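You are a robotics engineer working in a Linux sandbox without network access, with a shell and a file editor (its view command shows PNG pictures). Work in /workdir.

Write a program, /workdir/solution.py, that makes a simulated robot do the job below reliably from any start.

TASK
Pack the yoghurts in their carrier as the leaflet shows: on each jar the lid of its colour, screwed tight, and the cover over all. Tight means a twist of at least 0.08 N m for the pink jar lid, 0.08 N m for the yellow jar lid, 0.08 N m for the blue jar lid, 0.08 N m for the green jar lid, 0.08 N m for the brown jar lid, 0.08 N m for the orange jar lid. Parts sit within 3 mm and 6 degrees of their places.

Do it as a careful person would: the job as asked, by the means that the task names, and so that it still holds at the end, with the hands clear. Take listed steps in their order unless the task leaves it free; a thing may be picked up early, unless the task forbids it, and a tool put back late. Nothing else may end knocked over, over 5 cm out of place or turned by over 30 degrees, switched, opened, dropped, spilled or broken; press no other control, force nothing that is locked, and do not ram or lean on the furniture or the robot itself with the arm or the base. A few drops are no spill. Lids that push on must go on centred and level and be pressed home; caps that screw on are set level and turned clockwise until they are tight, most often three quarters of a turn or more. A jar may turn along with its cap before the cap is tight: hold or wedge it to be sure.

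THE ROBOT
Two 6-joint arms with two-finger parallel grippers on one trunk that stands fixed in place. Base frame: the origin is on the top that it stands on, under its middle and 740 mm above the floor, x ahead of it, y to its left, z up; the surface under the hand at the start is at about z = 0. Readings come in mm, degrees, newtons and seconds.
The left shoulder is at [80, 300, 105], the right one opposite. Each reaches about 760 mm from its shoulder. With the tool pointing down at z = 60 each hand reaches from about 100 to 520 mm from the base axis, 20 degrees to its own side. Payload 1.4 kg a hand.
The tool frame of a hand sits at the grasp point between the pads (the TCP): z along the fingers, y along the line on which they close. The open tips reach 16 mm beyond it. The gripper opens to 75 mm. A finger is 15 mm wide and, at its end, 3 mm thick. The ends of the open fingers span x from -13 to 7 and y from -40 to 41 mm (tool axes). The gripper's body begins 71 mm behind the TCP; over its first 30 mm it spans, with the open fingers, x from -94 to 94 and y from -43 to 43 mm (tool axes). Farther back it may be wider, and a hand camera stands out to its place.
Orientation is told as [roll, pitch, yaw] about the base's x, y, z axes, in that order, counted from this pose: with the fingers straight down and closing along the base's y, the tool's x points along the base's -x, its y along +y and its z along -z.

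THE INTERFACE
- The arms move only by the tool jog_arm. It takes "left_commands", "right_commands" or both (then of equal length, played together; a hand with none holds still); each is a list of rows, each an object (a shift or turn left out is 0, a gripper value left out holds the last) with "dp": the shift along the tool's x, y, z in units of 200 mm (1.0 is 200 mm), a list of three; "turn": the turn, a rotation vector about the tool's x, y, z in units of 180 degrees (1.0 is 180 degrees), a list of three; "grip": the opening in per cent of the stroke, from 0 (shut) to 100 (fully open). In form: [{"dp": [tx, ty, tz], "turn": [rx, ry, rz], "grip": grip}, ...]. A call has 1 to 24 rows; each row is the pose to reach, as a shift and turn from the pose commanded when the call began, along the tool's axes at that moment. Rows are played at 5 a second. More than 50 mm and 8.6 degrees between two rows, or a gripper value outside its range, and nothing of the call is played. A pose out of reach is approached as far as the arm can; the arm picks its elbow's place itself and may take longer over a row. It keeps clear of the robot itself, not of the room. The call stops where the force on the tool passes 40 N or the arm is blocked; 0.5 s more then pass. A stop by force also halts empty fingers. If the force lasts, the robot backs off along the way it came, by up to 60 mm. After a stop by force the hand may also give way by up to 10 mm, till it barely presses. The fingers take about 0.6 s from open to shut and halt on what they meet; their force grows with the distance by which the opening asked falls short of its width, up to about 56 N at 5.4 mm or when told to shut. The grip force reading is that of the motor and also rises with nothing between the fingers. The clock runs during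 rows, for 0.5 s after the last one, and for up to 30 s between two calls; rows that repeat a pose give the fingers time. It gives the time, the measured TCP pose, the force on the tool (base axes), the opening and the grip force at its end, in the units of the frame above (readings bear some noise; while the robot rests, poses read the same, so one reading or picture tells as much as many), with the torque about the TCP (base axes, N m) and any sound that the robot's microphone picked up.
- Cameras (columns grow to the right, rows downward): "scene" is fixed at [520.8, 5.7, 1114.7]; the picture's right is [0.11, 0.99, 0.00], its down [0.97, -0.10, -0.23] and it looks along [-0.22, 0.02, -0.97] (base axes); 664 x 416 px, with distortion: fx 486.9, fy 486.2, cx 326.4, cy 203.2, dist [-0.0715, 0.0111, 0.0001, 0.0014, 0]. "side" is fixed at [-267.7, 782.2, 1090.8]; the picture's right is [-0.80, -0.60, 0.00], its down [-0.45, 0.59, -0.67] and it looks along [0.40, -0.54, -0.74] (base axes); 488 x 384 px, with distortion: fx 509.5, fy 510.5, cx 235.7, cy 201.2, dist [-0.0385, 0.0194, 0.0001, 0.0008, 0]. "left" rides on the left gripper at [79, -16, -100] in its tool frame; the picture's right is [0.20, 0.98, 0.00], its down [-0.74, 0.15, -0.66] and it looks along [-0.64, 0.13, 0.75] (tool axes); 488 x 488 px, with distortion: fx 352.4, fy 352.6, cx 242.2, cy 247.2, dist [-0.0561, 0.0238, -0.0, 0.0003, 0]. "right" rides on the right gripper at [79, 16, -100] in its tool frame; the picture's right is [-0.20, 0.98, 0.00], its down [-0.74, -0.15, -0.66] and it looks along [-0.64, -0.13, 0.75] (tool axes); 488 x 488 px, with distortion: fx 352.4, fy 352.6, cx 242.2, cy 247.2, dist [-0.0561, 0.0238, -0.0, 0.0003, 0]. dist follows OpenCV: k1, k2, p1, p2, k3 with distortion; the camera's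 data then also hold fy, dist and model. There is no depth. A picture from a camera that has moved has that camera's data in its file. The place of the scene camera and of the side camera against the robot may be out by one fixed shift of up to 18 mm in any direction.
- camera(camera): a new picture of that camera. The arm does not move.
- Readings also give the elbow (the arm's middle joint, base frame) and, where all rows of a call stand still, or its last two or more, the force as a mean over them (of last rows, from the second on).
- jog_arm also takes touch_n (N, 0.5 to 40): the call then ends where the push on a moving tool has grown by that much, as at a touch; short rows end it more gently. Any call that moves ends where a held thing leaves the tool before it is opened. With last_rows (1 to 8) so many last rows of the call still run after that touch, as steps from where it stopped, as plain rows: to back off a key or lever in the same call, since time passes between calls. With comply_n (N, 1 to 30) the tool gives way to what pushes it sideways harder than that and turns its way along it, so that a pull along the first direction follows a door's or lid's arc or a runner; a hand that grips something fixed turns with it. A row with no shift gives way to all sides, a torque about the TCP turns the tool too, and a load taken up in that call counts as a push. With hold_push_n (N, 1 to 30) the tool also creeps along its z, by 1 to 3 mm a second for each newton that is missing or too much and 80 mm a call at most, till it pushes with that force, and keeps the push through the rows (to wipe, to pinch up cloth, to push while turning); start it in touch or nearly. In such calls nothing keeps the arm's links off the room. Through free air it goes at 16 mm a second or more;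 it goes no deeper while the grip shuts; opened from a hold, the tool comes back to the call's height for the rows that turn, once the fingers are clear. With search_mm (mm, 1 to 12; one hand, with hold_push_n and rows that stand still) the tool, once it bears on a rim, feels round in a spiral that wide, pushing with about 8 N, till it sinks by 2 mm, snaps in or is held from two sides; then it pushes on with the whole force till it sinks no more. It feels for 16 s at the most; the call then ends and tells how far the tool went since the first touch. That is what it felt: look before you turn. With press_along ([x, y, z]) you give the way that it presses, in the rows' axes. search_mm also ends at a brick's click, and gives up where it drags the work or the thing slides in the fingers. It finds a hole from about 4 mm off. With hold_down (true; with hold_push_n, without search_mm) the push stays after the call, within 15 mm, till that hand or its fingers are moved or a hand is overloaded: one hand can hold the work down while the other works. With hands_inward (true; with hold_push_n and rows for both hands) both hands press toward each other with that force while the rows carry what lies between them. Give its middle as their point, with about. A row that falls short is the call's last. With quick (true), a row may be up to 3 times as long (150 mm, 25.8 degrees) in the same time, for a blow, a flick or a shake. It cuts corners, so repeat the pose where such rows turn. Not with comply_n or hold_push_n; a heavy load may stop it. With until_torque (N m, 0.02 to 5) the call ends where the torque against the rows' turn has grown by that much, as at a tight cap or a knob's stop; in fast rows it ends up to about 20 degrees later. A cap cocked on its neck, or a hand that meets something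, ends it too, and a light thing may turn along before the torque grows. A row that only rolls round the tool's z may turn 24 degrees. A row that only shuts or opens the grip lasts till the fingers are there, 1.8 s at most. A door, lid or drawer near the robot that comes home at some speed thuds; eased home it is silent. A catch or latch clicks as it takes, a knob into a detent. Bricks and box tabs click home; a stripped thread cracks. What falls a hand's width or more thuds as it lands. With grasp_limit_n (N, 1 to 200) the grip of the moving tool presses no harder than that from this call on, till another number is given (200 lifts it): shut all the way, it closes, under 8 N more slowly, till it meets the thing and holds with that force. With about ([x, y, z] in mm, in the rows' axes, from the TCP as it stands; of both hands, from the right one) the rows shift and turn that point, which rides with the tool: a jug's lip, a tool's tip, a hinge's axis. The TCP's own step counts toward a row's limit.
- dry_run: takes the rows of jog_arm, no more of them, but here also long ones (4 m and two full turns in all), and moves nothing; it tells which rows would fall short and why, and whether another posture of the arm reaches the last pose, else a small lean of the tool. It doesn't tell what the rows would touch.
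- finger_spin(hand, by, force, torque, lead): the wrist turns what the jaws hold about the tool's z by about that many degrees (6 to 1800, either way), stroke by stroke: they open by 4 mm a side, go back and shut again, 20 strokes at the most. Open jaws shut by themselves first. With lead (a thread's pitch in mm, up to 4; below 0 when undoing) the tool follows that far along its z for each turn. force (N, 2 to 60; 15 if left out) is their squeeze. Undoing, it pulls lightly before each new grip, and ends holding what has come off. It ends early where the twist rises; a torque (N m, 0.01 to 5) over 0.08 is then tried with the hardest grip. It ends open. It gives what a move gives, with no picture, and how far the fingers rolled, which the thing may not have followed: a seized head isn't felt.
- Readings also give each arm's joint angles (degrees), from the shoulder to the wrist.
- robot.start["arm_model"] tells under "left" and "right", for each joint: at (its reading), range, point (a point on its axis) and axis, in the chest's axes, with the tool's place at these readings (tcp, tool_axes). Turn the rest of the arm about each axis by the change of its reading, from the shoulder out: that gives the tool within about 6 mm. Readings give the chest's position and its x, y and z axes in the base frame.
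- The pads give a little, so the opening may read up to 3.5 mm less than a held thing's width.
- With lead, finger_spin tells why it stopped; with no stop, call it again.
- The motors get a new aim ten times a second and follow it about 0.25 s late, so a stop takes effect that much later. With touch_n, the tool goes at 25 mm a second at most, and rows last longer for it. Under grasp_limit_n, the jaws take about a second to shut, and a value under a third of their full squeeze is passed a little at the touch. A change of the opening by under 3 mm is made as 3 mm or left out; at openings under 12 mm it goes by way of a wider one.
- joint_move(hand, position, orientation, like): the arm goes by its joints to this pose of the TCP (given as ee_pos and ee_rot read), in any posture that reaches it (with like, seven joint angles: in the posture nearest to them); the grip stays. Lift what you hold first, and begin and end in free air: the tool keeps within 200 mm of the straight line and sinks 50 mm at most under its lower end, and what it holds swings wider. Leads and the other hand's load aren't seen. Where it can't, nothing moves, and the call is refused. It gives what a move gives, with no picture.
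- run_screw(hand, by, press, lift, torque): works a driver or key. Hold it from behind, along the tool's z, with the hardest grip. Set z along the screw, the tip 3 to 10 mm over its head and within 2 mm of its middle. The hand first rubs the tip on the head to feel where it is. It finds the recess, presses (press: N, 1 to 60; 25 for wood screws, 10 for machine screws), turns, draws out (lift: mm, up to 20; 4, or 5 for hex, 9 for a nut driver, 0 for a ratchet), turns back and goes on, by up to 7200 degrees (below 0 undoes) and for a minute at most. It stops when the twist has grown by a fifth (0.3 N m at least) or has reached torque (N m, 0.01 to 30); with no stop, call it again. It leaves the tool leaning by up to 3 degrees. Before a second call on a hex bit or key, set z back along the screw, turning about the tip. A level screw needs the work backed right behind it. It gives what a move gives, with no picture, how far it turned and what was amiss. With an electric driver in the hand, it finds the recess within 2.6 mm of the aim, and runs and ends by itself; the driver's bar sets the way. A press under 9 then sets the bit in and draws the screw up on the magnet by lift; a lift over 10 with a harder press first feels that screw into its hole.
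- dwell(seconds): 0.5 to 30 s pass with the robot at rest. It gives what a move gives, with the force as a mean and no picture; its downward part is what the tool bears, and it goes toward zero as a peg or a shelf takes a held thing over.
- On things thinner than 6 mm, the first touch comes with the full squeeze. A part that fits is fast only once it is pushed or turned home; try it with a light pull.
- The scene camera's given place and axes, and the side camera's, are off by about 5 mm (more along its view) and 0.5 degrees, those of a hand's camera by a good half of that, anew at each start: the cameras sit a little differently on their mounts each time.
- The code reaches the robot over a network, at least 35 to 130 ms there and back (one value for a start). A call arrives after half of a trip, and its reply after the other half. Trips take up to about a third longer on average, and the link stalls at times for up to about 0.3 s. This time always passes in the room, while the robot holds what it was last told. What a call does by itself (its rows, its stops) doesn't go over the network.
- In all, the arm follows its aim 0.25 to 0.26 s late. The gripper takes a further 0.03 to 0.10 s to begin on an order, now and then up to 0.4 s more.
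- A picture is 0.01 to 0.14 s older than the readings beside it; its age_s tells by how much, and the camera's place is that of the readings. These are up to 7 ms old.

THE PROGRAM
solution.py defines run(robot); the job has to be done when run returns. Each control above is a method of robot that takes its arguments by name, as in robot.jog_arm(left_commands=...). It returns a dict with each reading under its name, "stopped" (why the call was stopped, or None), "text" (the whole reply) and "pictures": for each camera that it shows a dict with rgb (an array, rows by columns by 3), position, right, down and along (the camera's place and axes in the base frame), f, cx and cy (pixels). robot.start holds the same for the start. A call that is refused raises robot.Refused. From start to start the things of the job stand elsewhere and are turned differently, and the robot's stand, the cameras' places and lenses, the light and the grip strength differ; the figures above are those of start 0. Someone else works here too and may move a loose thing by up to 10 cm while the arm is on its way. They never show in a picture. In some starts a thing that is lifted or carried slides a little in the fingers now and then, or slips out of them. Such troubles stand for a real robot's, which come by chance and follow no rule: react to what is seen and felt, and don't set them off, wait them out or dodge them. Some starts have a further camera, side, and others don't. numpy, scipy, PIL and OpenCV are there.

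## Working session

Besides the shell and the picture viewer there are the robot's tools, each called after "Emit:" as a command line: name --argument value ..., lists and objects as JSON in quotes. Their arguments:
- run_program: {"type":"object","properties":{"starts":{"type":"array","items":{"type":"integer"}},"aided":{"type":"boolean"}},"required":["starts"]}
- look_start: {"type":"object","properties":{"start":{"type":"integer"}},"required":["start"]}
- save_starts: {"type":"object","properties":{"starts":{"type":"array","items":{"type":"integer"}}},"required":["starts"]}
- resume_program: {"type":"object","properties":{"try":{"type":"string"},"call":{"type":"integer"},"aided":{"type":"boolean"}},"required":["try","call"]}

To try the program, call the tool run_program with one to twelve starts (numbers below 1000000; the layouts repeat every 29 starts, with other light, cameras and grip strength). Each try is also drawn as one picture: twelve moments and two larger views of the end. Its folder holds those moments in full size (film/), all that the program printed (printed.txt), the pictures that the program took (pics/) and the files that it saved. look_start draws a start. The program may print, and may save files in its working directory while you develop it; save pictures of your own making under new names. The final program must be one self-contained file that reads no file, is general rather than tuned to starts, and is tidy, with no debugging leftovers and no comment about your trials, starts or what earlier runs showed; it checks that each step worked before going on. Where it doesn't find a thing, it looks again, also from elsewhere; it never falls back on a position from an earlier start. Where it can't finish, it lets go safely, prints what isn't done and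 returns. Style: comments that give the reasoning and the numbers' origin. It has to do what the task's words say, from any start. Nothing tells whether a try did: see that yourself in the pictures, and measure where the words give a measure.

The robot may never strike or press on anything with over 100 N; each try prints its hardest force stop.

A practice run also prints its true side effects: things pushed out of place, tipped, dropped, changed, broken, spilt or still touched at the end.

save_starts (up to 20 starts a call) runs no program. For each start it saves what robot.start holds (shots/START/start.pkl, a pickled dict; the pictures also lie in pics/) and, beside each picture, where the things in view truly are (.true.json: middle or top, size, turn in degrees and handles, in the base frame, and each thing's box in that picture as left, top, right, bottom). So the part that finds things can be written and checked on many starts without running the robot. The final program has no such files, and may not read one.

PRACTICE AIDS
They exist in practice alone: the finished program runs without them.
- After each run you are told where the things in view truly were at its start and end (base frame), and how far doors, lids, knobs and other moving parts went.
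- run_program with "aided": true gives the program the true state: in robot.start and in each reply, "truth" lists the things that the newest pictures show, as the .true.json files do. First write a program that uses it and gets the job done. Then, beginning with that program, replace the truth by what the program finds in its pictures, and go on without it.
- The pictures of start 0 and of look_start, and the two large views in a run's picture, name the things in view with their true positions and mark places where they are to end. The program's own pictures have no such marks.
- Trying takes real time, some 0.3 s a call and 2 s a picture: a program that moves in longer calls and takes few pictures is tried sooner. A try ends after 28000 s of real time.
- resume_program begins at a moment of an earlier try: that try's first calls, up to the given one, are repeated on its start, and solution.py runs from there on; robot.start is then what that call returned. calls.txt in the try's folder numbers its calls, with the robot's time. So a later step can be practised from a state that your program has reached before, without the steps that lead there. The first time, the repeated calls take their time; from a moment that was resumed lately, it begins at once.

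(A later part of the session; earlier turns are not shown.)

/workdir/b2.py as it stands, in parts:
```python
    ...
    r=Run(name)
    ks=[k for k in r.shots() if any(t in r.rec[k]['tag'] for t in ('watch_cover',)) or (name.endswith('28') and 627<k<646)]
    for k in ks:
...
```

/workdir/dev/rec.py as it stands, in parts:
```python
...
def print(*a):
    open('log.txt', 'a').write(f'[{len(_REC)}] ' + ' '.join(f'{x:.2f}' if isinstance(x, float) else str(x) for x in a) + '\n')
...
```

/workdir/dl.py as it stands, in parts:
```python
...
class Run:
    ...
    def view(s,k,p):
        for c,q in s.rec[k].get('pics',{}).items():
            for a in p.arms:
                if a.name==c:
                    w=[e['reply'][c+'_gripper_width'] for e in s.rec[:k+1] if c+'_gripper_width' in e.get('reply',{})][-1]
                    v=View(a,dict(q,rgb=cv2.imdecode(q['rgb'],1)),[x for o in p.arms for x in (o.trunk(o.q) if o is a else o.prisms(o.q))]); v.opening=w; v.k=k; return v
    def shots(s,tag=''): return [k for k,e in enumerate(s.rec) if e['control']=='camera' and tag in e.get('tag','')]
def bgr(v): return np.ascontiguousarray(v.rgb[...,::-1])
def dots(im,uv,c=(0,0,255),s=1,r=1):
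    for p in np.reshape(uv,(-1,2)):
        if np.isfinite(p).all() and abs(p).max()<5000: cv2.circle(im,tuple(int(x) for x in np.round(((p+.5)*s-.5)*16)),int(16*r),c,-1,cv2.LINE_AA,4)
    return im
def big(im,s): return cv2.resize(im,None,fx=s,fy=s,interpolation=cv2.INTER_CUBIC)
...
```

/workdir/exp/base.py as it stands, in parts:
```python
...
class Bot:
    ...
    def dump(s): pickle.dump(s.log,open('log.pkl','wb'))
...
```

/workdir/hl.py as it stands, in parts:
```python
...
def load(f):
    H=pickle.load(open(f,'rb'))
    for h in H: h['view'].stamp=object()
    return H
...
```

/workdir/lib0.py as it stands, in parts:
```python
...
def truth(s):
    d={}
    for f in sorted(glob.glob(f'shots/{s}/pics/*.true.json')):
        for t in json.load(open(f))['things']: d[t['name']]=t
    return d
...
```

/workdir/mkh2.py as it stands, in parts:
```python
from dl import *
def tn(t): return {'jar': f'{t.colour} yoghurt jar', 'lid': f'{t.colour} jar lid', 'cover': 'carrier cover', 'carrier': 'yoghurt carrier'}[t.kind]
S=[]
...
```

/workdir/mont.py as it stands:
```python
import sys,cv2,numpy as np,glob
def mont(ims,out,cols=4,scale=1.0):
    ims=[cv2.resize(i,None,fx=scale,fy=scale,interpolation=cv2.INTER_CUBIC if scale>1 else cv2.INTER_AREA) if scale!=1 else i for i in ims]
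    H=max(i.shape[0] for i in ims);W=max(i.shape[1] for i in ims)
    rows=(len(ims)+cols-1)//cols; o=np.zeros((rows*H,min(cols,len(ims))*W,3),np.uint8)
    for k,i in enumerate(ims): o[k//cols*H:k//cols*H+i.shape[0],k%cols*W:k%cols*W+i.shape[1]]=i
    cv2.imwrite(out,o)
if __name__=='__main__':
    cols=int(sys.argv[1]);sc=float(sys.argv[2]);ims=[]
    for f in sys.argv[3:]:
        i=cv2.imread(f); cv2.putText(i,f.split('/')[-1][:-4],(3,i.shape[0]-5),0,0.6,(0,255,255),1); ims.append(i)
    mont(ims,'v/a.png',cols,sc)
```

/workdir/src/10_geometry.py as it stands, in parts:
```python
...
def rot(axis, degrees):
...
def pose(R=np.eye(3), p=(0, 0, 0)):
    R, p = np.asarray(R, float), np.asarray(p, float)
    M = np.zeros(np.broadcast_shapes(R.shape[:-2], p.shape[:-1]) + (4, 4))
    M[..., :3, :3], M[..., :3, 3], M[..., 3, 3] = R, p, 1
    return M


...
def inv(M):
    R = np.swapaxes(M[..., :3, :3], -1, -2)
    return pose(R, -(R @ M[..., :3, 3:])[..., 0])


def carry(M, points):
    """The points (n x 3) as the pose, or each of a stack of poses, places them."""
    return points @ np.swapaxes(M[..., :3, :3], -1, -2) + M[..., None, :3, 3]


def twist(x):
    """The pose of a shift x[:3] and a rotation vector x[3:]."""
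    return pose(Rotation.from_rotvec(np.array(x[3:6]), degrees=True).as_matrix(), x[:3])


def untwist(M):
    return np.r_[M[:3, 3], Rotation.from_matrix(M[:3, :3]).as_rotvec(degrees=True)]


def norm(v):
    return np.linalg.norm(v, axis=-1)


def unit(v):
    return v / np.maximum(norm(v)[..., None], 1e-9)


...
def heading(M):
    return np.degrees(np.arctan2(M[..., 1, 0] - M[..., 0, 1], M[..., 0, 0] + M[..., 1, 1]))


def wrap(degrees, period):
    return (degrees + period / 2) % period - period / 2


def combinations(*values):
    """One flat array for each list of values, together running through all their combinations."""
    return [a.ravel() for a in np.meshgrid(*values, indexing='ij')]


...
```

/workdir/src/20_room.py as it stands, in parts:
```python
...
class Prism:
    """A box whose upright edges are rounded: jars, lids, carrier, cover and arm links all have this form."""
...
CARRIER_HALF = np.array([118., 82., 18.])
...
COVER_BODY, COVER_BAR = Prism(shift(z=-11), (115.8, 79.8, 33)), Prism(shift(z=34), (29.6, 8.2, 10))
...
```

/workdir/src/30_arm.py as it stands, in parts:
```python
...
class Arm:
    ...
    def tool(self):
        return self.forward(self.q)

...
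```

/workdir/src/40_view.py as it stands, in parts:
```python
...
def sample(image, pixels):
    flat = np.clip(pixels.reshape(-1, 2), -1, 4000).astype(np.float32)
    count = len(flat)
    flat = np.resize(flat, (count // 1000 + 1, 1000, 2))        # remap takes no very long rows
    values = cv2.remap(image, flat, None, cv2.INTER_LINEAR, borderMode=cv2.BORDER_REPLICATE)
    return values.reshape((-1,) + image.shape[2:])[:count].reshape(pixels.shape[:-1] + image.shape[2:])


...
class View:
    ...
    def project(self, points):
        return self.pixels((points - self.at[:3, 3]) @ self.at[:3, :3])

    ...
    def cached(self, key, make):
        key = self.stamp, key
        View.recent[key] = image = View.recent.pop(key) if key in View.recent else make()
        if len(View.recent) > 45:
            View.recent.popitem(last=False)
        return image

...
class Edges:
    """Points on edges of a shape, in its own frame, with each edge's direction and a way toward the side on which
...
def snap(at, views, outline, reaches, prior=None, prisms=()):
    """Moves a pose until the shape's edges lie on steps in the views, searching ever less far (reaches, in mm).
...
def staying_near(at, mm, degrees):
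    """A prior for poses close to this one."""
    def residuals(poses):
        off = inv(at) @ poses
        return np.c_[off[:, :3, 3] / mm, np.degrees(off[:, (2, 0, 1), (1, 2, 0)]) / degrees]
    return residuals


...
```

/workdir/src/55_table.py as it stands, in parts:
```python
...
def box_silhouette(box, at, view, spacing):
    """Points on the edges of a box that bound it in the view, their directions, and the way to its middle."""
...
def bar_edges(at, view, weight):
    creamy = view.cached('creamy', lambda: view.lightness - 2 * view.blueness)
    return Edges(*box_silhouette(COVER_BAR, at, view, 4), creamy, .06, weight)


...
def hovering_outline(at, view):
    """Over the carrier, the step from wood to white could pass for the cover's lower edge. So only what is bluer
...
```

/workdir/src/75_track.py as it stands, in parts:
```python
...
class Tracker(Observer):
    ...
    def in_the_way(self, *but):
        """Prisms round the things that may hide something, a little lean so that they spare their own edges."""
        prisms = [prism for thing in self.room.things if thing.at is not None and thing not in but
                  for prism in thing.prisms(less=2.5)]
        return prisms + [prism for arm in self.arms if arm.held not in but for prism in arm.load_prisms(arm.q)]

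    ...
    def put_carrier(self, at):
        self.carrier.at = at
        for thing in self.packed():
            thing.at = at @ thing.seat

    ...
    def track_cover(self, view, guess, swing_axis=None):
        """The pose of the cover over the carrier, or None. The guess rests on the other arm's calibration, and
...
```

```bash
cd /workdir; cat > b15.py <<'E'
from dl import *
import sys
for name in sys.argv[1:]:
    r=Run(name)
    ks=[k for k in r.shots() if any(t in r.rec[k]['tag'] for t in ('watch_cover',))]
    ks=[k for k in r.shots() if k>ks[0]-30]
    for k in ks:
        p=r.at(k); v=p.view; arm=v.arm
        C=p.truth['yoghurt carrier']; 
        L=arm.landmark; p.put_carrier(L)
        at,s=snap(L,[v],p.laden_outline,(7,5,3,2,2),staying_near(L,1.5,.5),p.in_the_way(p.carrier))
        h=[a for a in p.arms if a.has_cover]
        cv=(h[0].tool@h[0].grip)[:3,3] if h else p.cover.at[:3,3]
        print(name,k,arm.name,r.rec[k]['tag'][-30:],'landmark err',(L[:3,3]-C['centre']).round(),round(wrap(heading(L)-C['yaw'],180),1),'snap',(at[:3,3]-C['centre']).round(),s[0].round(),'cover err',(cv-p.truth['carrier cover']['centre']).round())
E
python3 b15.py 016_start25 | cut -c1-200
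```

```text
016_start25 721 left /pack/fetch/locate landmark err [1. 0. 2.] -0.5 snap [1. 0. 2.] [0. 0.] cover err [-3.  1. -5.]
016_start25 723 left /pack/fetch/take landmark err [1. 0. 2.] -0.5 snap [1. 0. 2.] [0. 0.] cover err [ 1.  2. -5.]
016_start25 725 left /pack/fetch/take landmark err [1. 0. 2.] -0.5 snap [1. 0. 2.] [0. 0.] cover err [-0.  1. -5.]
016_start25 732 right roach/look_at_work/watch_cover landmark err [ 0. -1. -1.] -0.5 snap [ 1. -1. -0.] [58. 86.] cover err [ 3.  1. -3.]
016_start25 735 right /pack/review landmark err [ 0. -1. -1.] -0.5 snap [ 1. -2. -1.] [118. 152.] cover err [ 3.  1. -3.]
016_start25 737 right /pack/review landmark err [ 0. -1. -1.] -0.5 snap [ 0. -2. -2.] [168. 209.] cover err [ 3.  1. -3.]
016_start25 739 right /pack/review landmark err [ 0. -1. -1.] -0.5 snap [-0. -2. -3.] [171. 214.] cover err [ 3.  1. -3.]
016_start25 743 right roach/look_at_work/watch_cover landmark err [-2. -5. -1.] -0.6 snap [-2. -3.  1.] [75. 94.] cover err [ 2.  1. -2.]
016_start25 746 right /pack/review landmark err [-2. -5. -1.] -0.6 snap [-0. -5.  0.] [106. 138.] cover err [ 2.  1. -3.]
016_start25 748 right /pack/review landmark err [-2. -5. -1.] -0.6 snap [-1. -3. -0.] [147. 194.] cover err [ 2.  1. -3.]
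016_start25 750 right /pack/review landmark err [-2. -5. -1.] -0.6 snap [-2. -5. -1.] [180. 224.] cover err [ 2.  1. -3.]
016_start25 754 right roach/look_at_work/watch_cover landmark err [-2. -5. -1.] -0.6 snap [-2. -4.  1.] [50. 84.] cover err [ 4.  2. -3.]
016_start25 759 right ne_up/look_at_work/watch_cover landmark err [-2. -5. -1.] -0.6 snap [-2. -4.  1.] [49. 78.] cover err [-2.  7. -0.]
016_start25 763 right cover/look_at_work/watch_cover landmark err [-2. -5. -1.] -0.6 snap [-2. -5. -1.] [1. 1.] cover err [-0.  7. -3.]
016_start25 766 right cover/look_at_work/watch_cover landmark err [-2. -5. -1.] -0.6 snap [-2. -5. -1.] [4. 5.] cover err [  0.   9. -10.]
016_start25 772 right roach/look_at_work/watch_cover landmark err [-2. -5. -1.] -0.6 snap [-1. -4.  1.] [ 65. 100.] cover err [ 2. 10. -9.]
016_start25 777 right ne_up/look_at_work/watch_cover landmark err [-2. -5. -1.] -0.6 snap [-2. -4.  1.] [51. 80.] cover err [ 1.  9. -3.]
016_start25 781 right cover/look_at_work/watch_cover landmark err [-2. -5. -1.] -0.6 snap [-2. -5. -1.] [1. 6.] cover err [ 2.  6. -3.]
016_start25 785 right /pack/seat_cover/watch_cover landmark err [-2. -5. -1.] -0.6 snap [-2. -4. -1.] [ 1. 54.] cover err [ 0.  8. -8.]
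016_start25 789 right /pack/fetch/locate landmark err [-2. -5. -1.] -0.6 snap [-2. -3. -0.] [ 6. 93.] cover err [ 1. 11. -9.]
016_start25 791 right /pack/fetch/locate landmark err [-2. -5. -1.] -0.6 snap [-2. -5. -1.] [0. 0.] cover err [ 2.  1. -3.]
016_start25 794 left /pack/fetch/take landmark err [-1. -3.  2.] -0.5 snap [-1. -3.  2.] [0. 0.] cover err [ 2. -1. -3.]
016_start25 796 left /pack/fetch/take landmark err [-1. -3.  2.] -0.5 snap [-1. -3.  2.] [0. 6.] cover err [-0. -3. -3.]
016_start25 804 right roach/look_at_work/watch_cover landmark err [-2. -5. -1.] -0.6 snap [-2. -2.  1.] [33. 48.] cover err [ 1.  0. -3.]
016_start25 810 right ne_up/look_at_work/watch_cover landmark err [-2. -5. -1.] -0.6 snap [-2. -5. -1.] [29. 53.] cover err [-0.  4. -8.]
016_start25 814 right ne_up/look_at_work/watch_cover landmark err [-2. -5. -1.] -0.6 snap [-2. -2.  1.] [34. 44.] cover err [ 1.  4. -5.]
016_start25 818 right cover/look_at_work/watch_cover landmark err [-2. -5. -1.] -0.6 snap [-2. -5. -1.] [0. 0.] cover err [ 1.  3. -5.]
016_start25 821 right cover/look_at_work/watch_cover landmark err [-2. -5. -1.] -0.6 snap [-2. -4. -1.] [3. 6.] cover err [ 2.  6. -6.]
016_start25 827 right roach/look_at_work/watch_cover landmark err [-2. -5. -1.] -0.6 snap [-2. -2.  1.] [30. 52.] cover err [ 1. 10. -3.]
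016_start25 832 right ne_up/look_at_work/watch_cover landmark err [-2. -5. -1.] -0.6 snap [-2. -4. -1.] [30. 57.] cover err [ 0.  6. -9.]
016_start25 836 right ne_up/look_at_work/watch_cover landmark err [-2. -5. -1.] -0.6 snap [-2. -4. -1.] [23. 53.] cover err [ 1.  6. -5.]
016_start25 838 right cover/look_at_work/watch_cover landmark err [-2. -5. -1.] -0.6 snap [-2. -5. -1.] [0. 0.] cover err [ 1.  4. -5.]
016_start25 842 right /pack/seat_cover/watch_cover landmark err [-2. -5. -1.] -0.6 snap [-2. -5. -1.] [ 7. 53.] cover err [ 1.  6. -9.]
016_start25 845 right /pack/fetch/locate landmark err [-2. -5. -1.] -0.6 snap [-2. -5. -1.] [ 3. 42.] cover err [ 2.  6. -6.]
016_start25 848 left /pack/fetch/take landmark err [-1. -3.  2.] -0.5 snap [-1. -3.  2.] [0. 4.] cover err [-0.  3. -3.]
016_start25 850 left /pack/fetch/take landmark err [-1. -3.  2.] -0.5 snap [-1. -3.  2.] [ 0. 10.] cover err [-0. -2. -3.]
016_start25 858 right roach/look_at_work/watch_cover landmark err [-2. -5. -1.] -0.6 snap [-2. -4. -1.] [28. 56.] cover err [ 1. -1. -2.]
016_start25 864 right ne_up/look_at_work/watch_cover landmark err [-2. -5. -1.] -0.6 snap [-2. -5. -1.] [24. 46.] cover err [-1.  4. -8.]
016_start25 868 right cover/look_at_work/watch_cover landmark err [-2. -5. -1.] -0.6 snap [-2. -5. -1.] [0. 0.] cover err [ 2.  4. -4.]
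016_start25 872 right /pack/seat_cover/watch_cover landmark err [-2. -5. -1.] -0.6 snap [-2. -4. -1.] [ 7. 90.] cover err [ -0.   7. -10.]
016_start25 875 left /pack/fetch/locate landmark err [-1. -3.  2.] -0.5 snap [-1. -3.  2.] [ 0. 72.] cover err [ 2.  8. -8.]
016_start25 877 left /pack/fetch/take landmark err [-1. -3.  2.] -0.5 snap [-1. -3.  2.] [0. 2.] cover err [ 0.  9. -3.]
016_start25 879 left /pack/fetch/take landmark err [-1. -3.  2.] -0.5 snap [-1. -3.  2.] [0. 0.] cover err [ 2. -0. -2.]
016_start25 887 right roach/look_at_work/watch_cover landmark err [-2. -5. -1.] -0.6 snap [-1. -2.  1.] [ 74. 104.] cover err [ 4.  2. -1.]
016_start25 893 right ne_up/look_at_work/watch_cover landmark err [-2. -5. -1.] -0.6 snap [-2. -3.  1.] [ 83. 103.] cover err [ 3.  3. -3.]
016_start25 897 right ne_up/look_at_work/watch_cover landmark err [-2. -5. -1.] -0.6 snap [-2. -3.  1.] [80. 97.] cover err [ 1.  0. -2.]
016_start25 899 right cover/look_at_work/watch_cover landmark err [-2. -5. -1.] -0.6 snap [-2. -5. -1.] [0. 0.] cover err [-0. -1. -2.]
016_start25 903 right /pack/seat_cover/watch_cover landmark err [-2. -5. -1.] -0.6 snap [-2. -4. -0.] [ 9. 12.] cover err [-1.  1. -1.]
```

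```bash
cd /workdir; cat > b16.py <<'E'
from dl import *
import sys
r=Run(sys.argv[1]); ims=[]
for k in map(int,sys.argv[3:]):
    p=r.at(k); v=p.view; arm=v.arm
    h=[a for a in p.arms if a.has_cover]
    g=(h[0].tool@h[0].grip) if h else p.cover.at
    p.put_carrier(arm.landmark)
    at=p.track_cover(v,g,h[0].tool if h else None)
    T=p.truth['carrier cover']
    im=big(bgr(v),1.5)
    for e in hovering_outline(at,v):
        if len(e.points): dots(im,v.project(carry(at,e.points)),(0,0,255),1.5,1)
    tr=pose(at[:3,:3],T['centre'])
    for e in hovering_outline(tr,v):
        if len(e.points): dots(im,v.project(carry(tr,e.points)),(0,255,0),1.5,1)
    cv2.putText(im,f"{k} {(at[:3,3]-T['centre']).round()}",(3,18),0,.6,(0,255,255),2)
    ims.append(im)
mont(ims,sys.argv[2],2)
E
python3 b16.py 016_start25 m219.png 759 777 832 893
```

```text
(no output)
```

View /workdir/m219.png

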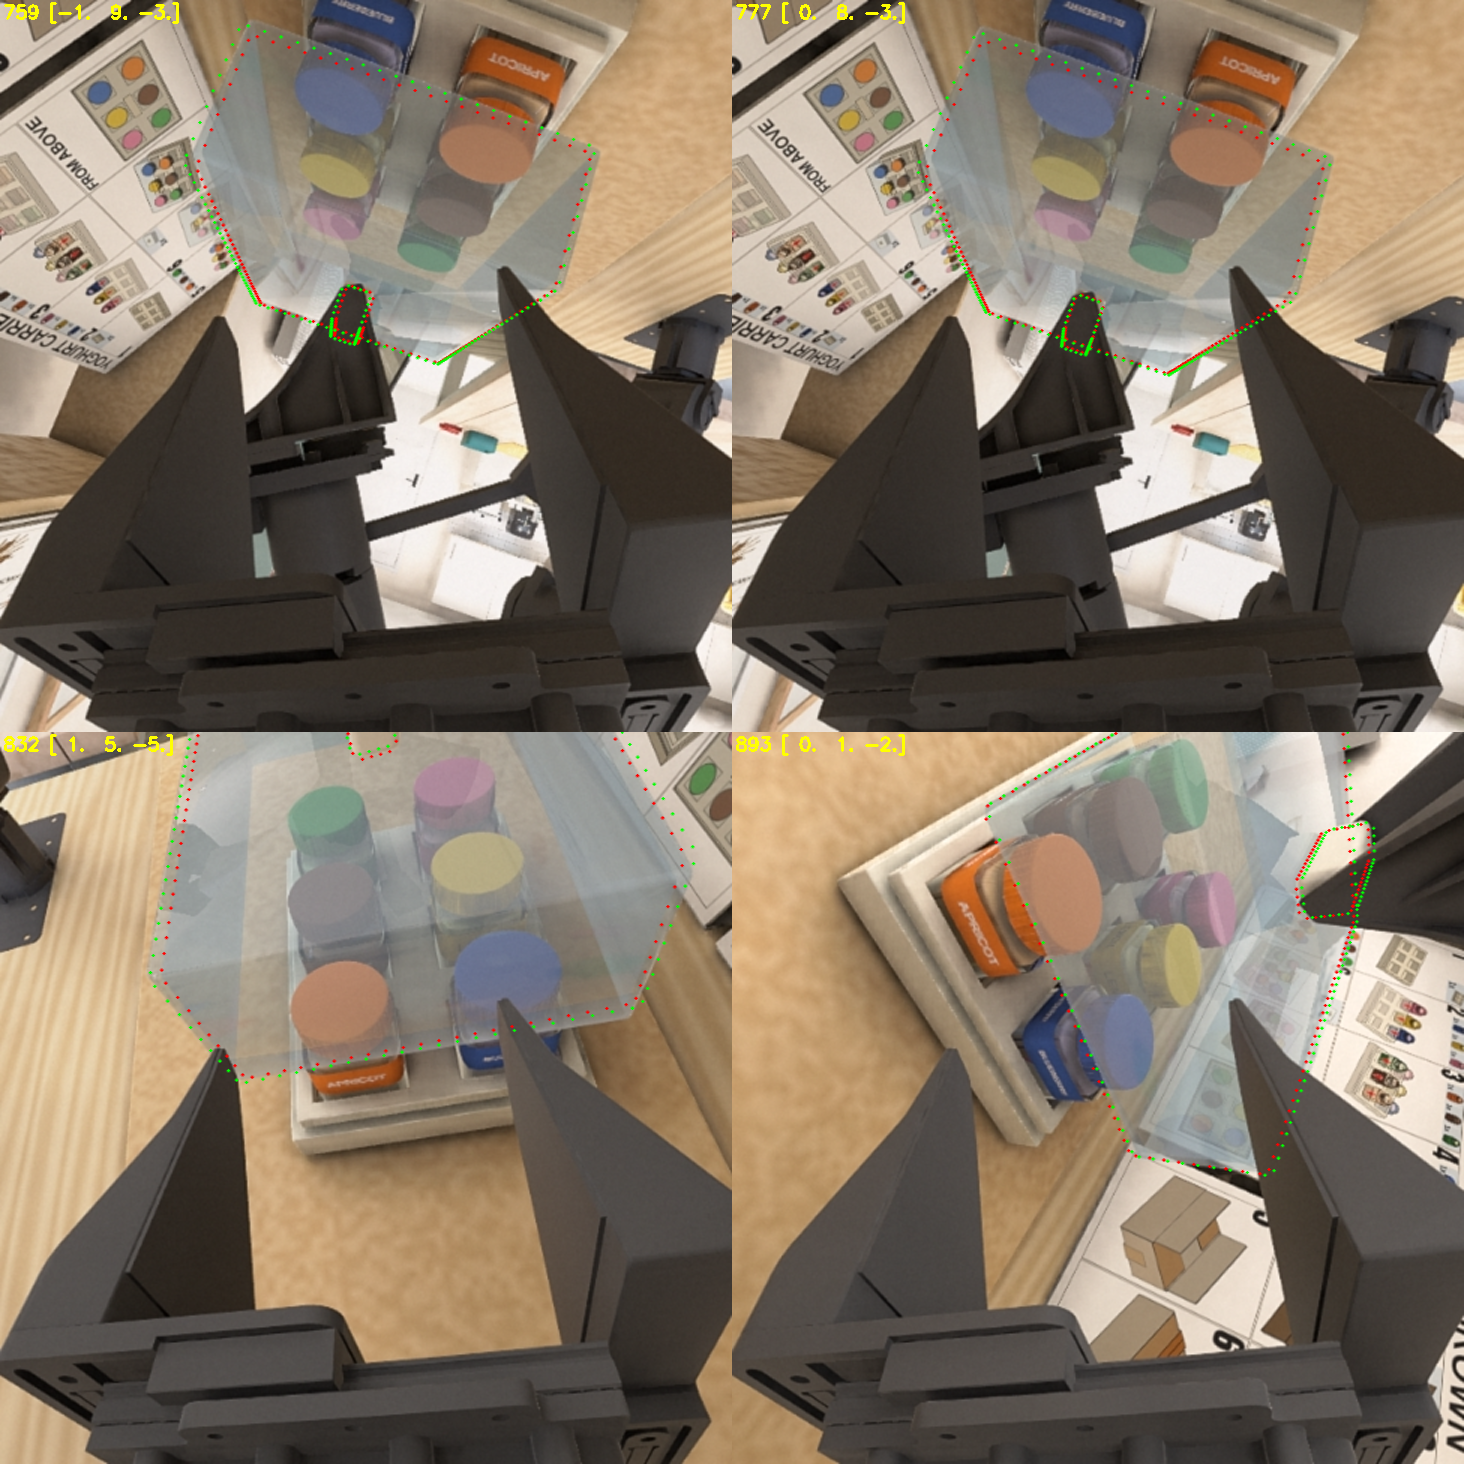

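```bash
cd /workdir; ls runs | tr '\n' ' '; echo; grep -l "seat_cover\|==== cover" runs/*/log.txt | tr '\n' ' '; du -sh runs; df -h . | tail -1; ls -la cov.pkl; grep -l cov.pkl *.py
```

```text
003_start0 004_start0 004_start16 005_start16 006_start16 007_start16 008_start16 009_start1 010_start1 011_start15 011_start19 011_start23 012_start11 012_start13 012_start14 012_start17 012_start22 012_start25 012_start27 012_start9 013_start0 013_start12 013_start6 014_start0 014_start1 015_start1 015_start10 015_start11 015_start13 015_start14 015_start2 015_start4 015_start7 015_start8 015_start9 016_start11 016_start14 016_start15 016_start19 016_start2 016_start25 016_start28 016_start4 
runs/015_start1/log.txt runs/015_start10/log.txt runs/015_start11/log.txt runs/015_start13/log.txt runs/015_start14/log.txt runs/015_start2/log.txt runs/015_start4/log.txt runs/015_start7/log.txt runs/015_start8/log.txt runs/015_start9/log.txt runs/016_start14/log.txt runs/016_start15/log.txt runs/016_start19/log.txt runs/016_start25/log.txt runs/016_start28/log.txt runs/016_start4/log.txt 2.9G	runs
/dev/vda        252G  5.3G   76G   7% /
-rw-r--r-- 1 agent agent 43860482 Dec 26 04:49 cov.pkl
a14.py
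```

```bash
cd /workdir; cat a14.py | head -40; cat > mkcov.py <<'E'
from dl import *
out=[]
for d in sorted(glob.glob('runs/01[56]_start*')):
    r=Run(d)
    ks=[k for k in r.shots() if 'watch_cover' in r.rec[k]['tag'] or 'seat_cover' in r.rec[k]['tag']]
    n=0
    for k in ks:
        try: p=r.at(k)
        except Exception as e: print(d,k,repr(e)); break
        if p.view is None or p.view.arm.has_cover: continue
        fresh=[t['name'] for t in r.rec[k]['reply'].get('truth') or []]
        if 'carrier cover' not in fresh: continue
        p.link.robot=None; p.link.readings={a:b for a,b in p.link.readings.items() if a not in('truth','text')}
        p.name=f"{d[5:]} {k}"; p.tag=r.rec[k]['tag']
        out.append(p); n+=1
    print(d,len(ks),n)
pickle.dump(out,open('cov2.pkl','wb'))
E
python3 mkcov.py
```

```text
from dl import *
import dl
def make():
    S=[]
    for d in sorted(glob.glob('runs/015_start*')):
        R=Run('./'+d)
        for k in R.shots('watch_cover')[:16:2]:
            p=R.at(k); v=p.view; C,T=p.truth['yoghurt carrier'],p.truth['carrier cover']
            if not p.track_carrier(v) or T['tilt']>2: continue
            y=C['yaw']+180*round((heading(p.carrier.at)-C['yaw'])/180)
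            rel=pose(rot(2,wrap(T['yaw']-y,180)),(np.array(T['centre'])-C['centre'])@rot(2,y))
            p.link=None
            S.append((d[9:],k,v,p.carrier.at,rel))
            v.arm.link=None
    return S
if not os.path.exists('cov.pkl'):
    S=make()
    for s in S: s[2].stamp=None; s[2].arm.held=None
    pickle.dump(S,open('cov.pkl','wb'))
S=pickle.load(open('cov.pkl','rb'))
for s in S: s[2].stamp=object()
def test(fn,label):
    rng=np.random.default_rng(0); E=[]
    for d,k,v,car,rel in S:
        for _ in range(2):
            g=car@rel@twist(rng.normal(0,[3,3,3,1,1,1])); at,share=fn(v,g)
            E.append((*untwist(inv(car@rel)@at),share,rel[2,3]-52))
    E=np.array(E); e=norm(E[:,:2]-np.median(E[:,:2],0))
    print(label,len(E),'median',np.median(E[:,:6],0),'xy',np.percentile(e,[50,90,97,100]),'z',np.percentile(abs(E[:,2]),[50,90,100]),'ang',np.percentile(norm(E[:,3:6]),[50,90,100]),'share',np.percentile(E[:,6],[0,10,50]),'bad',(e>4).mean().round(3),flush=True); return E
def outl(lo,hi,slope,least,bar=.7):
    def f(at,view):
        im=view.cached(('b',lo,hi,slope),lambda:np.clip(view.blueness,lo,hi)+slope*view.blueness)
        e=cover_outline(at,view); e[0].image,e[0].least=im,least; e[1].weight=bar; return e
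    return f
def fit(o,reaches=(10,7,4,2.5,1.5,1.5),mm=4,deg=1.5):
    def f(v,g):
        at,s=snap(g,[v],o,reaches,staying_near(g,mm,deg)); return at,s[0,0]/(s[0,1]+6)
    return f
if __name__=='__main__':
    test(fit(cover_outline),'old')
runs/015_start1 24 24
runs/015_start10 25 25
runs/015_start11 11 11
runs/015_start13 12 12
runs/015_start14 18 18
runs/015_start2 15 15
runs/015_start4 11 11
runs/015_start7 13 13
runs/015_start8 20 20
runs/015_start9 20 20
runs/016_start11 0 0
runs/016_start14 6 6
runs/016_start15 6 6
runs/016_start19 6 6
runs/016_start2 0 0
runs/016_start25 29 29
runs/016_start28 1 1
runs/016_start4 6 6
```

```bash
cd /workdir; cat > b17.py <<'E'
from dl import *
S=pickle.load(open('cov2.pkl','rb'))
def prep(p):
    v=p.view; v.stamp=object(); arm=v.arm; C,T=p.truth['yoghurt carrier'],p.truth['carrier cover']
    y=C['yaw']+180*round((heading(arm.landmark)-C['yaw'])/180)
    rel=pose(rot(2,wrap(T['yaw']-y,180)),(np.array(T['centre'])-C['centre'])@rot(2,y))
    L=pose(rot(2,y),C['centre']); L=pose(arm.landmark[:3,:3],(arm.landmark[:3,3]+L[:3,3])/2)
    h=[a for a in p.arms if a.has_cover]
    def put(c):
        p.put_carrier(c)
        if h: h[0].grip=inv(h[0].tool)@c@rel
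        else: p.cover.at=c@rel
    put(L)
    for _ in range(2):
        at,s=snap(L,[v],p.laden_outline,(7,5,3,2,2),staying_near(L,2,.7),p.in_the_way(p.carrier)); put(at)
    p.rel,p.car,p.sup,p.tt=rel,at,s[0],T['tilt']
for p in S: prep(p)
H=[p for p in S if p.rel[2,3]-52>30 and p.tt<=3 and p.sup[0]>25]
L=[p for p in S if p.rel[2,3]-52<=30 and p.tt<=3]
def test(fn,label,D=H,show=0):
    rng=np.random.default_rng(0); E=[]
    for p in D:
        g=p.car@p.rel@twist(rng.normal(0,[3,3,3,1,1,1])); at,share=fn(p,g)
        ray=unit((p.car@p.rel)[:3,3]-p.view.at[:3,3]); d=at[:3,3]-(p.car@p.rel)[:3,3]
        E.append((*untwist(inv(p.car@p.rel)@at),share,d@ray,norm(d-ray*(d@ray))))
        if show and norm(np.array(E[-1][:2]))>show: print('  ',p.name,np.round(E[-1],1),p.sup)
    E=np.array(E); e=norm(E[:,:2]); pc=lambda x,q=[50,90,100]:np.percentile(x,q).round(1)
    print(label,len(E),'xy',pc(e),'z',pc(E[:,2],[0,10,50,90,100]),'ray',pc(E[:,7],[0,10,50,90,100]),'across',pc(E[:,8]),'yaw',pc(abs(E[:,5])),'share',np.percentile(E[:,6],[0,10,50]).round(2),'bad',(e>4).mean().round(3),flush=True); return E
def A(p,g):
    at,s=snap(g,[p.view],hovering_outline,(10,7,4,2.5,1.5,1.5),staying_near(g,4,1.5),p.in_the_way(p.cover)); return at,s[0,0]/(s[0,1]+6)
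def then(o,reaches):
    def f(p,g):
        at,_=A(p,g)
        at,s=snap(at,[p.view],o,reaches,staying_near(g,4,1.5),p.in_the_way(p.cover)); return at,s[0,0]/(s[0,1]+6)
    return f
def only(o,reaches=(10,7,4,2.5,1.5,1.5)):
    def f(p,g):
        at,s=snap(g,[p.view],o,reaches,staying_near(g,4,1.5),p.in_the_way(p.cover)); return at,s[0,0]/(s[0,1]+6)
    return f
if __name__=='__main__':
    print(len(S),len(H),len(L))
    test(A,'A',show=5)
    test(then(cover_outline,(4,2.5,1.5,1.5)),'A+blue',show=5)
    test(only(cover_outline),'blue',show=5)
    test(A,'A low',L); test(then(cover_outline,(4,2.5,1.5,1.5)),'A+blue low',L); test(only(cover_outline),'blue low',L)
E
time python3 b17.py
```

```text
223 69 126
   016_start25 732 [-7.2  0.9 -5.3 -0.7  1.  -0.4  0.6  8.3  3.4] [57.   92.25]
   016_start25 754 [-10.2  -0.9   0.3  -0.6  -0.6   0.7   0.5   9.6   3.5] [58.25 89.5 ]
   016_start25 772 [-9.2 -1.3 -2.1 -1.3  0.2  0.6  0.6  9.5  1.3] [ 74.25 108.25]
   016_start25 804 [ -6.4  -0.4 -10.3   0.1   0.6   1.9   0.6  10.8   5.7] [37.  54.5]
   016_start25 810 [-4.8  2.8 -4.7  2.   0.1  0.3  0.6  6.5  3.3] [35.  51.5]
   016_start25 814 [-5.6  3.  -4.7  0.6  0.7  0.5  0.6  7.2  3.2] [33.5 45.5]
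   016_start25 827 [-6.4  1.9 -9.  -1.6  2.5  0.4  0.6 10.1  4.9] [29. 38.]
   016_start25 832 [-4.1  3.4 -4.2  0.9  0.4  0.9  0.7  5.5  3.9] [35.5 51.5]
   016_start25 836 [-5.8  3.1 -4.9  0.6  1.6 -0.1  0.6  7.4  3.6] [27.5 41.5]
   016_start25 858 [-6.   1.5 -8.9 -0.3  3.2  0.3  0.7  9.6  5. ] [38.   56.25]
   016_start25 864 [-5.9  2.7 -5.   1.6  0.1  0.4  0.6  7.6  3. ] [32.5 45. ]
A 69 xy [ 1.2  6.4 10.2] z [-10.3  -4.7  -0.3   0.8   1.5] ray [-2.  -0.9  0.6  7.4 10.8] across [0.9 3.3 5.7] yaw [0.3 0.9 1.9] share [0.3  0.56 0.69] bad 0.188
   016_start25 754 [-5.6 -0.5 -0.8 -1.  -0.5  0.7  0.4  5.6  1.1] [58.25 89.5 ]
   016_start25 804 [-6.   2.6 -7.9 -0.2  2.3  0.6  0.7  9.1  4.8] [37.  54.5]
   016_start25 827 [ -7.1   1.9 -10.8  -1.7   2.6   0.2   0.6  11.6   6.1] [29. 38.]
   016_start25 836 [-4.2  3.2 -6.5  0.8  1.2  0.2  0.6  6.8  4.8] [27.5 41.5]
   016_start25 858 [-5.7  0.1 -7.6 -1.7  4.4  1.   0.5  8.8  3.7] [38.   56.25]
A+blue 69 xy [2.5 4.5 7.3] z [-10.8  -3.3  -1.   -0.1   0.9] ray [-0.1  1.2  2.6  5.2 11.6] across [0.8 2.1 6.1] yaw [0.3 0.8 2.2] share [0.41 0.58 0.8 ] bad 0.159
   015_start14 120 [ 2.7 -4.4  1.5  0.4 -1.  -1.6  0.4 -4.2  3.3] [38. 50.]
   016_start14 592 [ 3.3 -4.1  1.1  0.6 -0.4 -1.4  0.3 -4.5  3. ] [61.75 89.  ]
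   016_start25 754 [-5.1 -1.9 -1.3 -0.8  1.5  1.6  0.5  5.3  1.7] [58.25 89.5 ]
   016_start25 864 [ 0.5  5.1  2.5 -0.1 -0.2  0.4  0.5 -1.7  5.5] [32.5 45. ]
blue 69 xy [2.4 4.6 5.4] z [-4.7 -2.9 -1.   0.1  2.5] ray [-4.5 -0.1  2.4  4.2  5.4] across [0.8 2.4 5.5] yaw [0.3 1.1 2. ] share [0.32 0.52 0.8 ] bad 0.13
A low 126 xy [ 2.3  5.3 12.1] z [-9.7 -3.2 -0.8  1.1  3.6] ray [-3.  -1.9  0.6  5.7 14.7] across [1.6 3.  8.8] yaw [0.4 0.9 2.4] share [0.43 0.69 0.8 ] bad 0.159
A+blue low 126 xy [ 1.9  4.  11.1] z [-4.5 -2.4 -1.1  0.3  3.9] ray [-5.2 -0.1  1.4  4.5  6. ] across [1.3 2.6 9.7] yaw [0.3 0.9 3.3] share [0.63 0.8  0.88] bad 0.111
blue low 126 xy [ 2.2  6.7 14.2] z [-3.9 -2.2 -0.8  3.   7.4] ray [-12.8  -4.7   1.2   4.3   6.4] across [ 1.4  5.1 12.5] yaw [0.3 0.9 3.2] share [0.55 0.73 0.88] bad 0.222
real	2m6.506s
user	2m6.279s
sys	0m0.474s
```

```bash
cd /workdir; cat > b18.py <<'E'
from b17 import *
def split(less,margin,wl=.5,least=.03,lo=-.05,bar=1.3):
    def f(p,g):
        corners=carry(p.car,np.array(combinations((-1,1),(-1,1),(-1,1))).T*(CARRIER_HALF+margin))
        mask=np.zeros(p.view.rgb.shape[:2],np.uint8); cv2.fillConvexPoly(mask,cv2.convexHull(np.round(p.view.project(corners)).astype(np.int32)),1)
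        def o(at,view):
            image=view.cached(('bluer',lo),lambda:np.clip(view.blueness,lo,.15))
            points,along,inward=box_silhouette(Prism(COVER_BODY.at,COVER_BODY.half-less),at,view,7)
            over=sample(mask,view.project(carry(at,points)))>0
            return [bar_edges(at,view,bar),Edges(points[over],along[over],inward[over],image,.02,wl),Edges(points[~over],along[~over],inward[~over],view.blueness,least)]
        return only(o)(p,g)
    return f
if __name__=='__main__':
  for less,margin,wl in (((1.1,1.1,.2),10,.5),((.8,.8,.2),10,.3),((1.1,1.1,.2),6,.7)):
    test(split(less,margin,wl),f'{less} {margin} {wl}',show=4); test(split(less,margin,wl),'   low',L,show=6)
E
time python3 b18.py
```

```text
   016_start25 827 [ 3.6  2.5  0.1 -3.2 -1.6 -2.3  0.4 -3.2  3. ] [29. 38.]
(1.1, 1.1, 0.2) 10 0.5 69 xy [1.  1.9 4.4] z [-3.5 -1.5  0.1  0.7  1.4] ray [-3.2 -1.3 -0.4  1.3  2.9] across [0.7 2.  3.5] yaw [0.3 1.  2.3] share [0.36 0.6  0.77] bad 0.014
   015_start9 160 [-8.9  0.5  3.7  0.4  0.8  0.3  0.6  2.5  9.3] [11. 11.]
   low 126 xy [1.8 3.4 8.9] z [-3.4 -1.4  0.3  1.4  4.6] ray [-5.  -2.9 -1.2  1.6  6. ] across [1.3 2.6 9.3] yaw [0.3 0.9 2.5] share [0.65 0.77 0.85] bad 0.04
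   016_start25 827 [ 3.3  2.5 -0.8 -3.  -1.9 -2.4  0.4 -2.5  3.4] [29. 38.]
(0.8, 0.8, 0.2) 10 0.3 69 xy [0.9 2.4 4.1] z [-3.8 -1.8 -0.2  0.6  1.3] ray [-2.5 -0.8  0.4  2.1  3.6] across [0.7 2.1 3.6] yaw [0.3 1.  2.4] share [0.36 0.55 0.75] bad 0.014
   015_start10 212 [-5.3  3.9 -4.1 -1.3  0.3  1.   0.7  7.5  2. ] [16. 16.]
   low 126 xy [1.6 2.9 6.6] z [-4.1 -2.  -0.2  1.   2.9] ray [-3.8 -1.8 -0.1  2.4  7.5] across [1.2 2.6 4.6] yaw [0.4 0.9 2.3] share [0.54 0.72 0.82] bad 0.056
(1.1, 1.1, 0.2) 6 0.7 69 xy [1.  1.9 3.6] z [-3.5 -1.4  0.1  0.8  1.3] ray [-2.8 -1.5 -0.4  1.3  2.8] across [0.7 2.  3.5] yaw [0.3 0.9 2.1] share [0.34 0.61 0.77] bad 0.0
   015_start10 172 [ 3.1 -5.9  2.9 -0.6 -0.4 -0.3  0.8 -5.8  4.3] [5. 7.]
   015_start14 393 [-2.7 -6.4  3.7 -0.2 -0.1 -0.3  0.8 -6.7  4. ] [0. 0.]
   015_start9 160 [-9.4  0.6  3.7  0.2 -0.  -0.1  0.8  2.8  9.8] [11. 11.]
   low 126 xy [2.1 3.6 9.5] z [-3.1 -1.1  0.4  1.5  3.8] ray [-6.7 -3.  -1.4  1.2  3.8] across [1.3 2.6 9.8] yaw [0.3 0.9 2.8] share [0.68 0.8  0.87] bad 0.056
real	1m45.057s
user	1m44.868s
sys	0m0.424s
```

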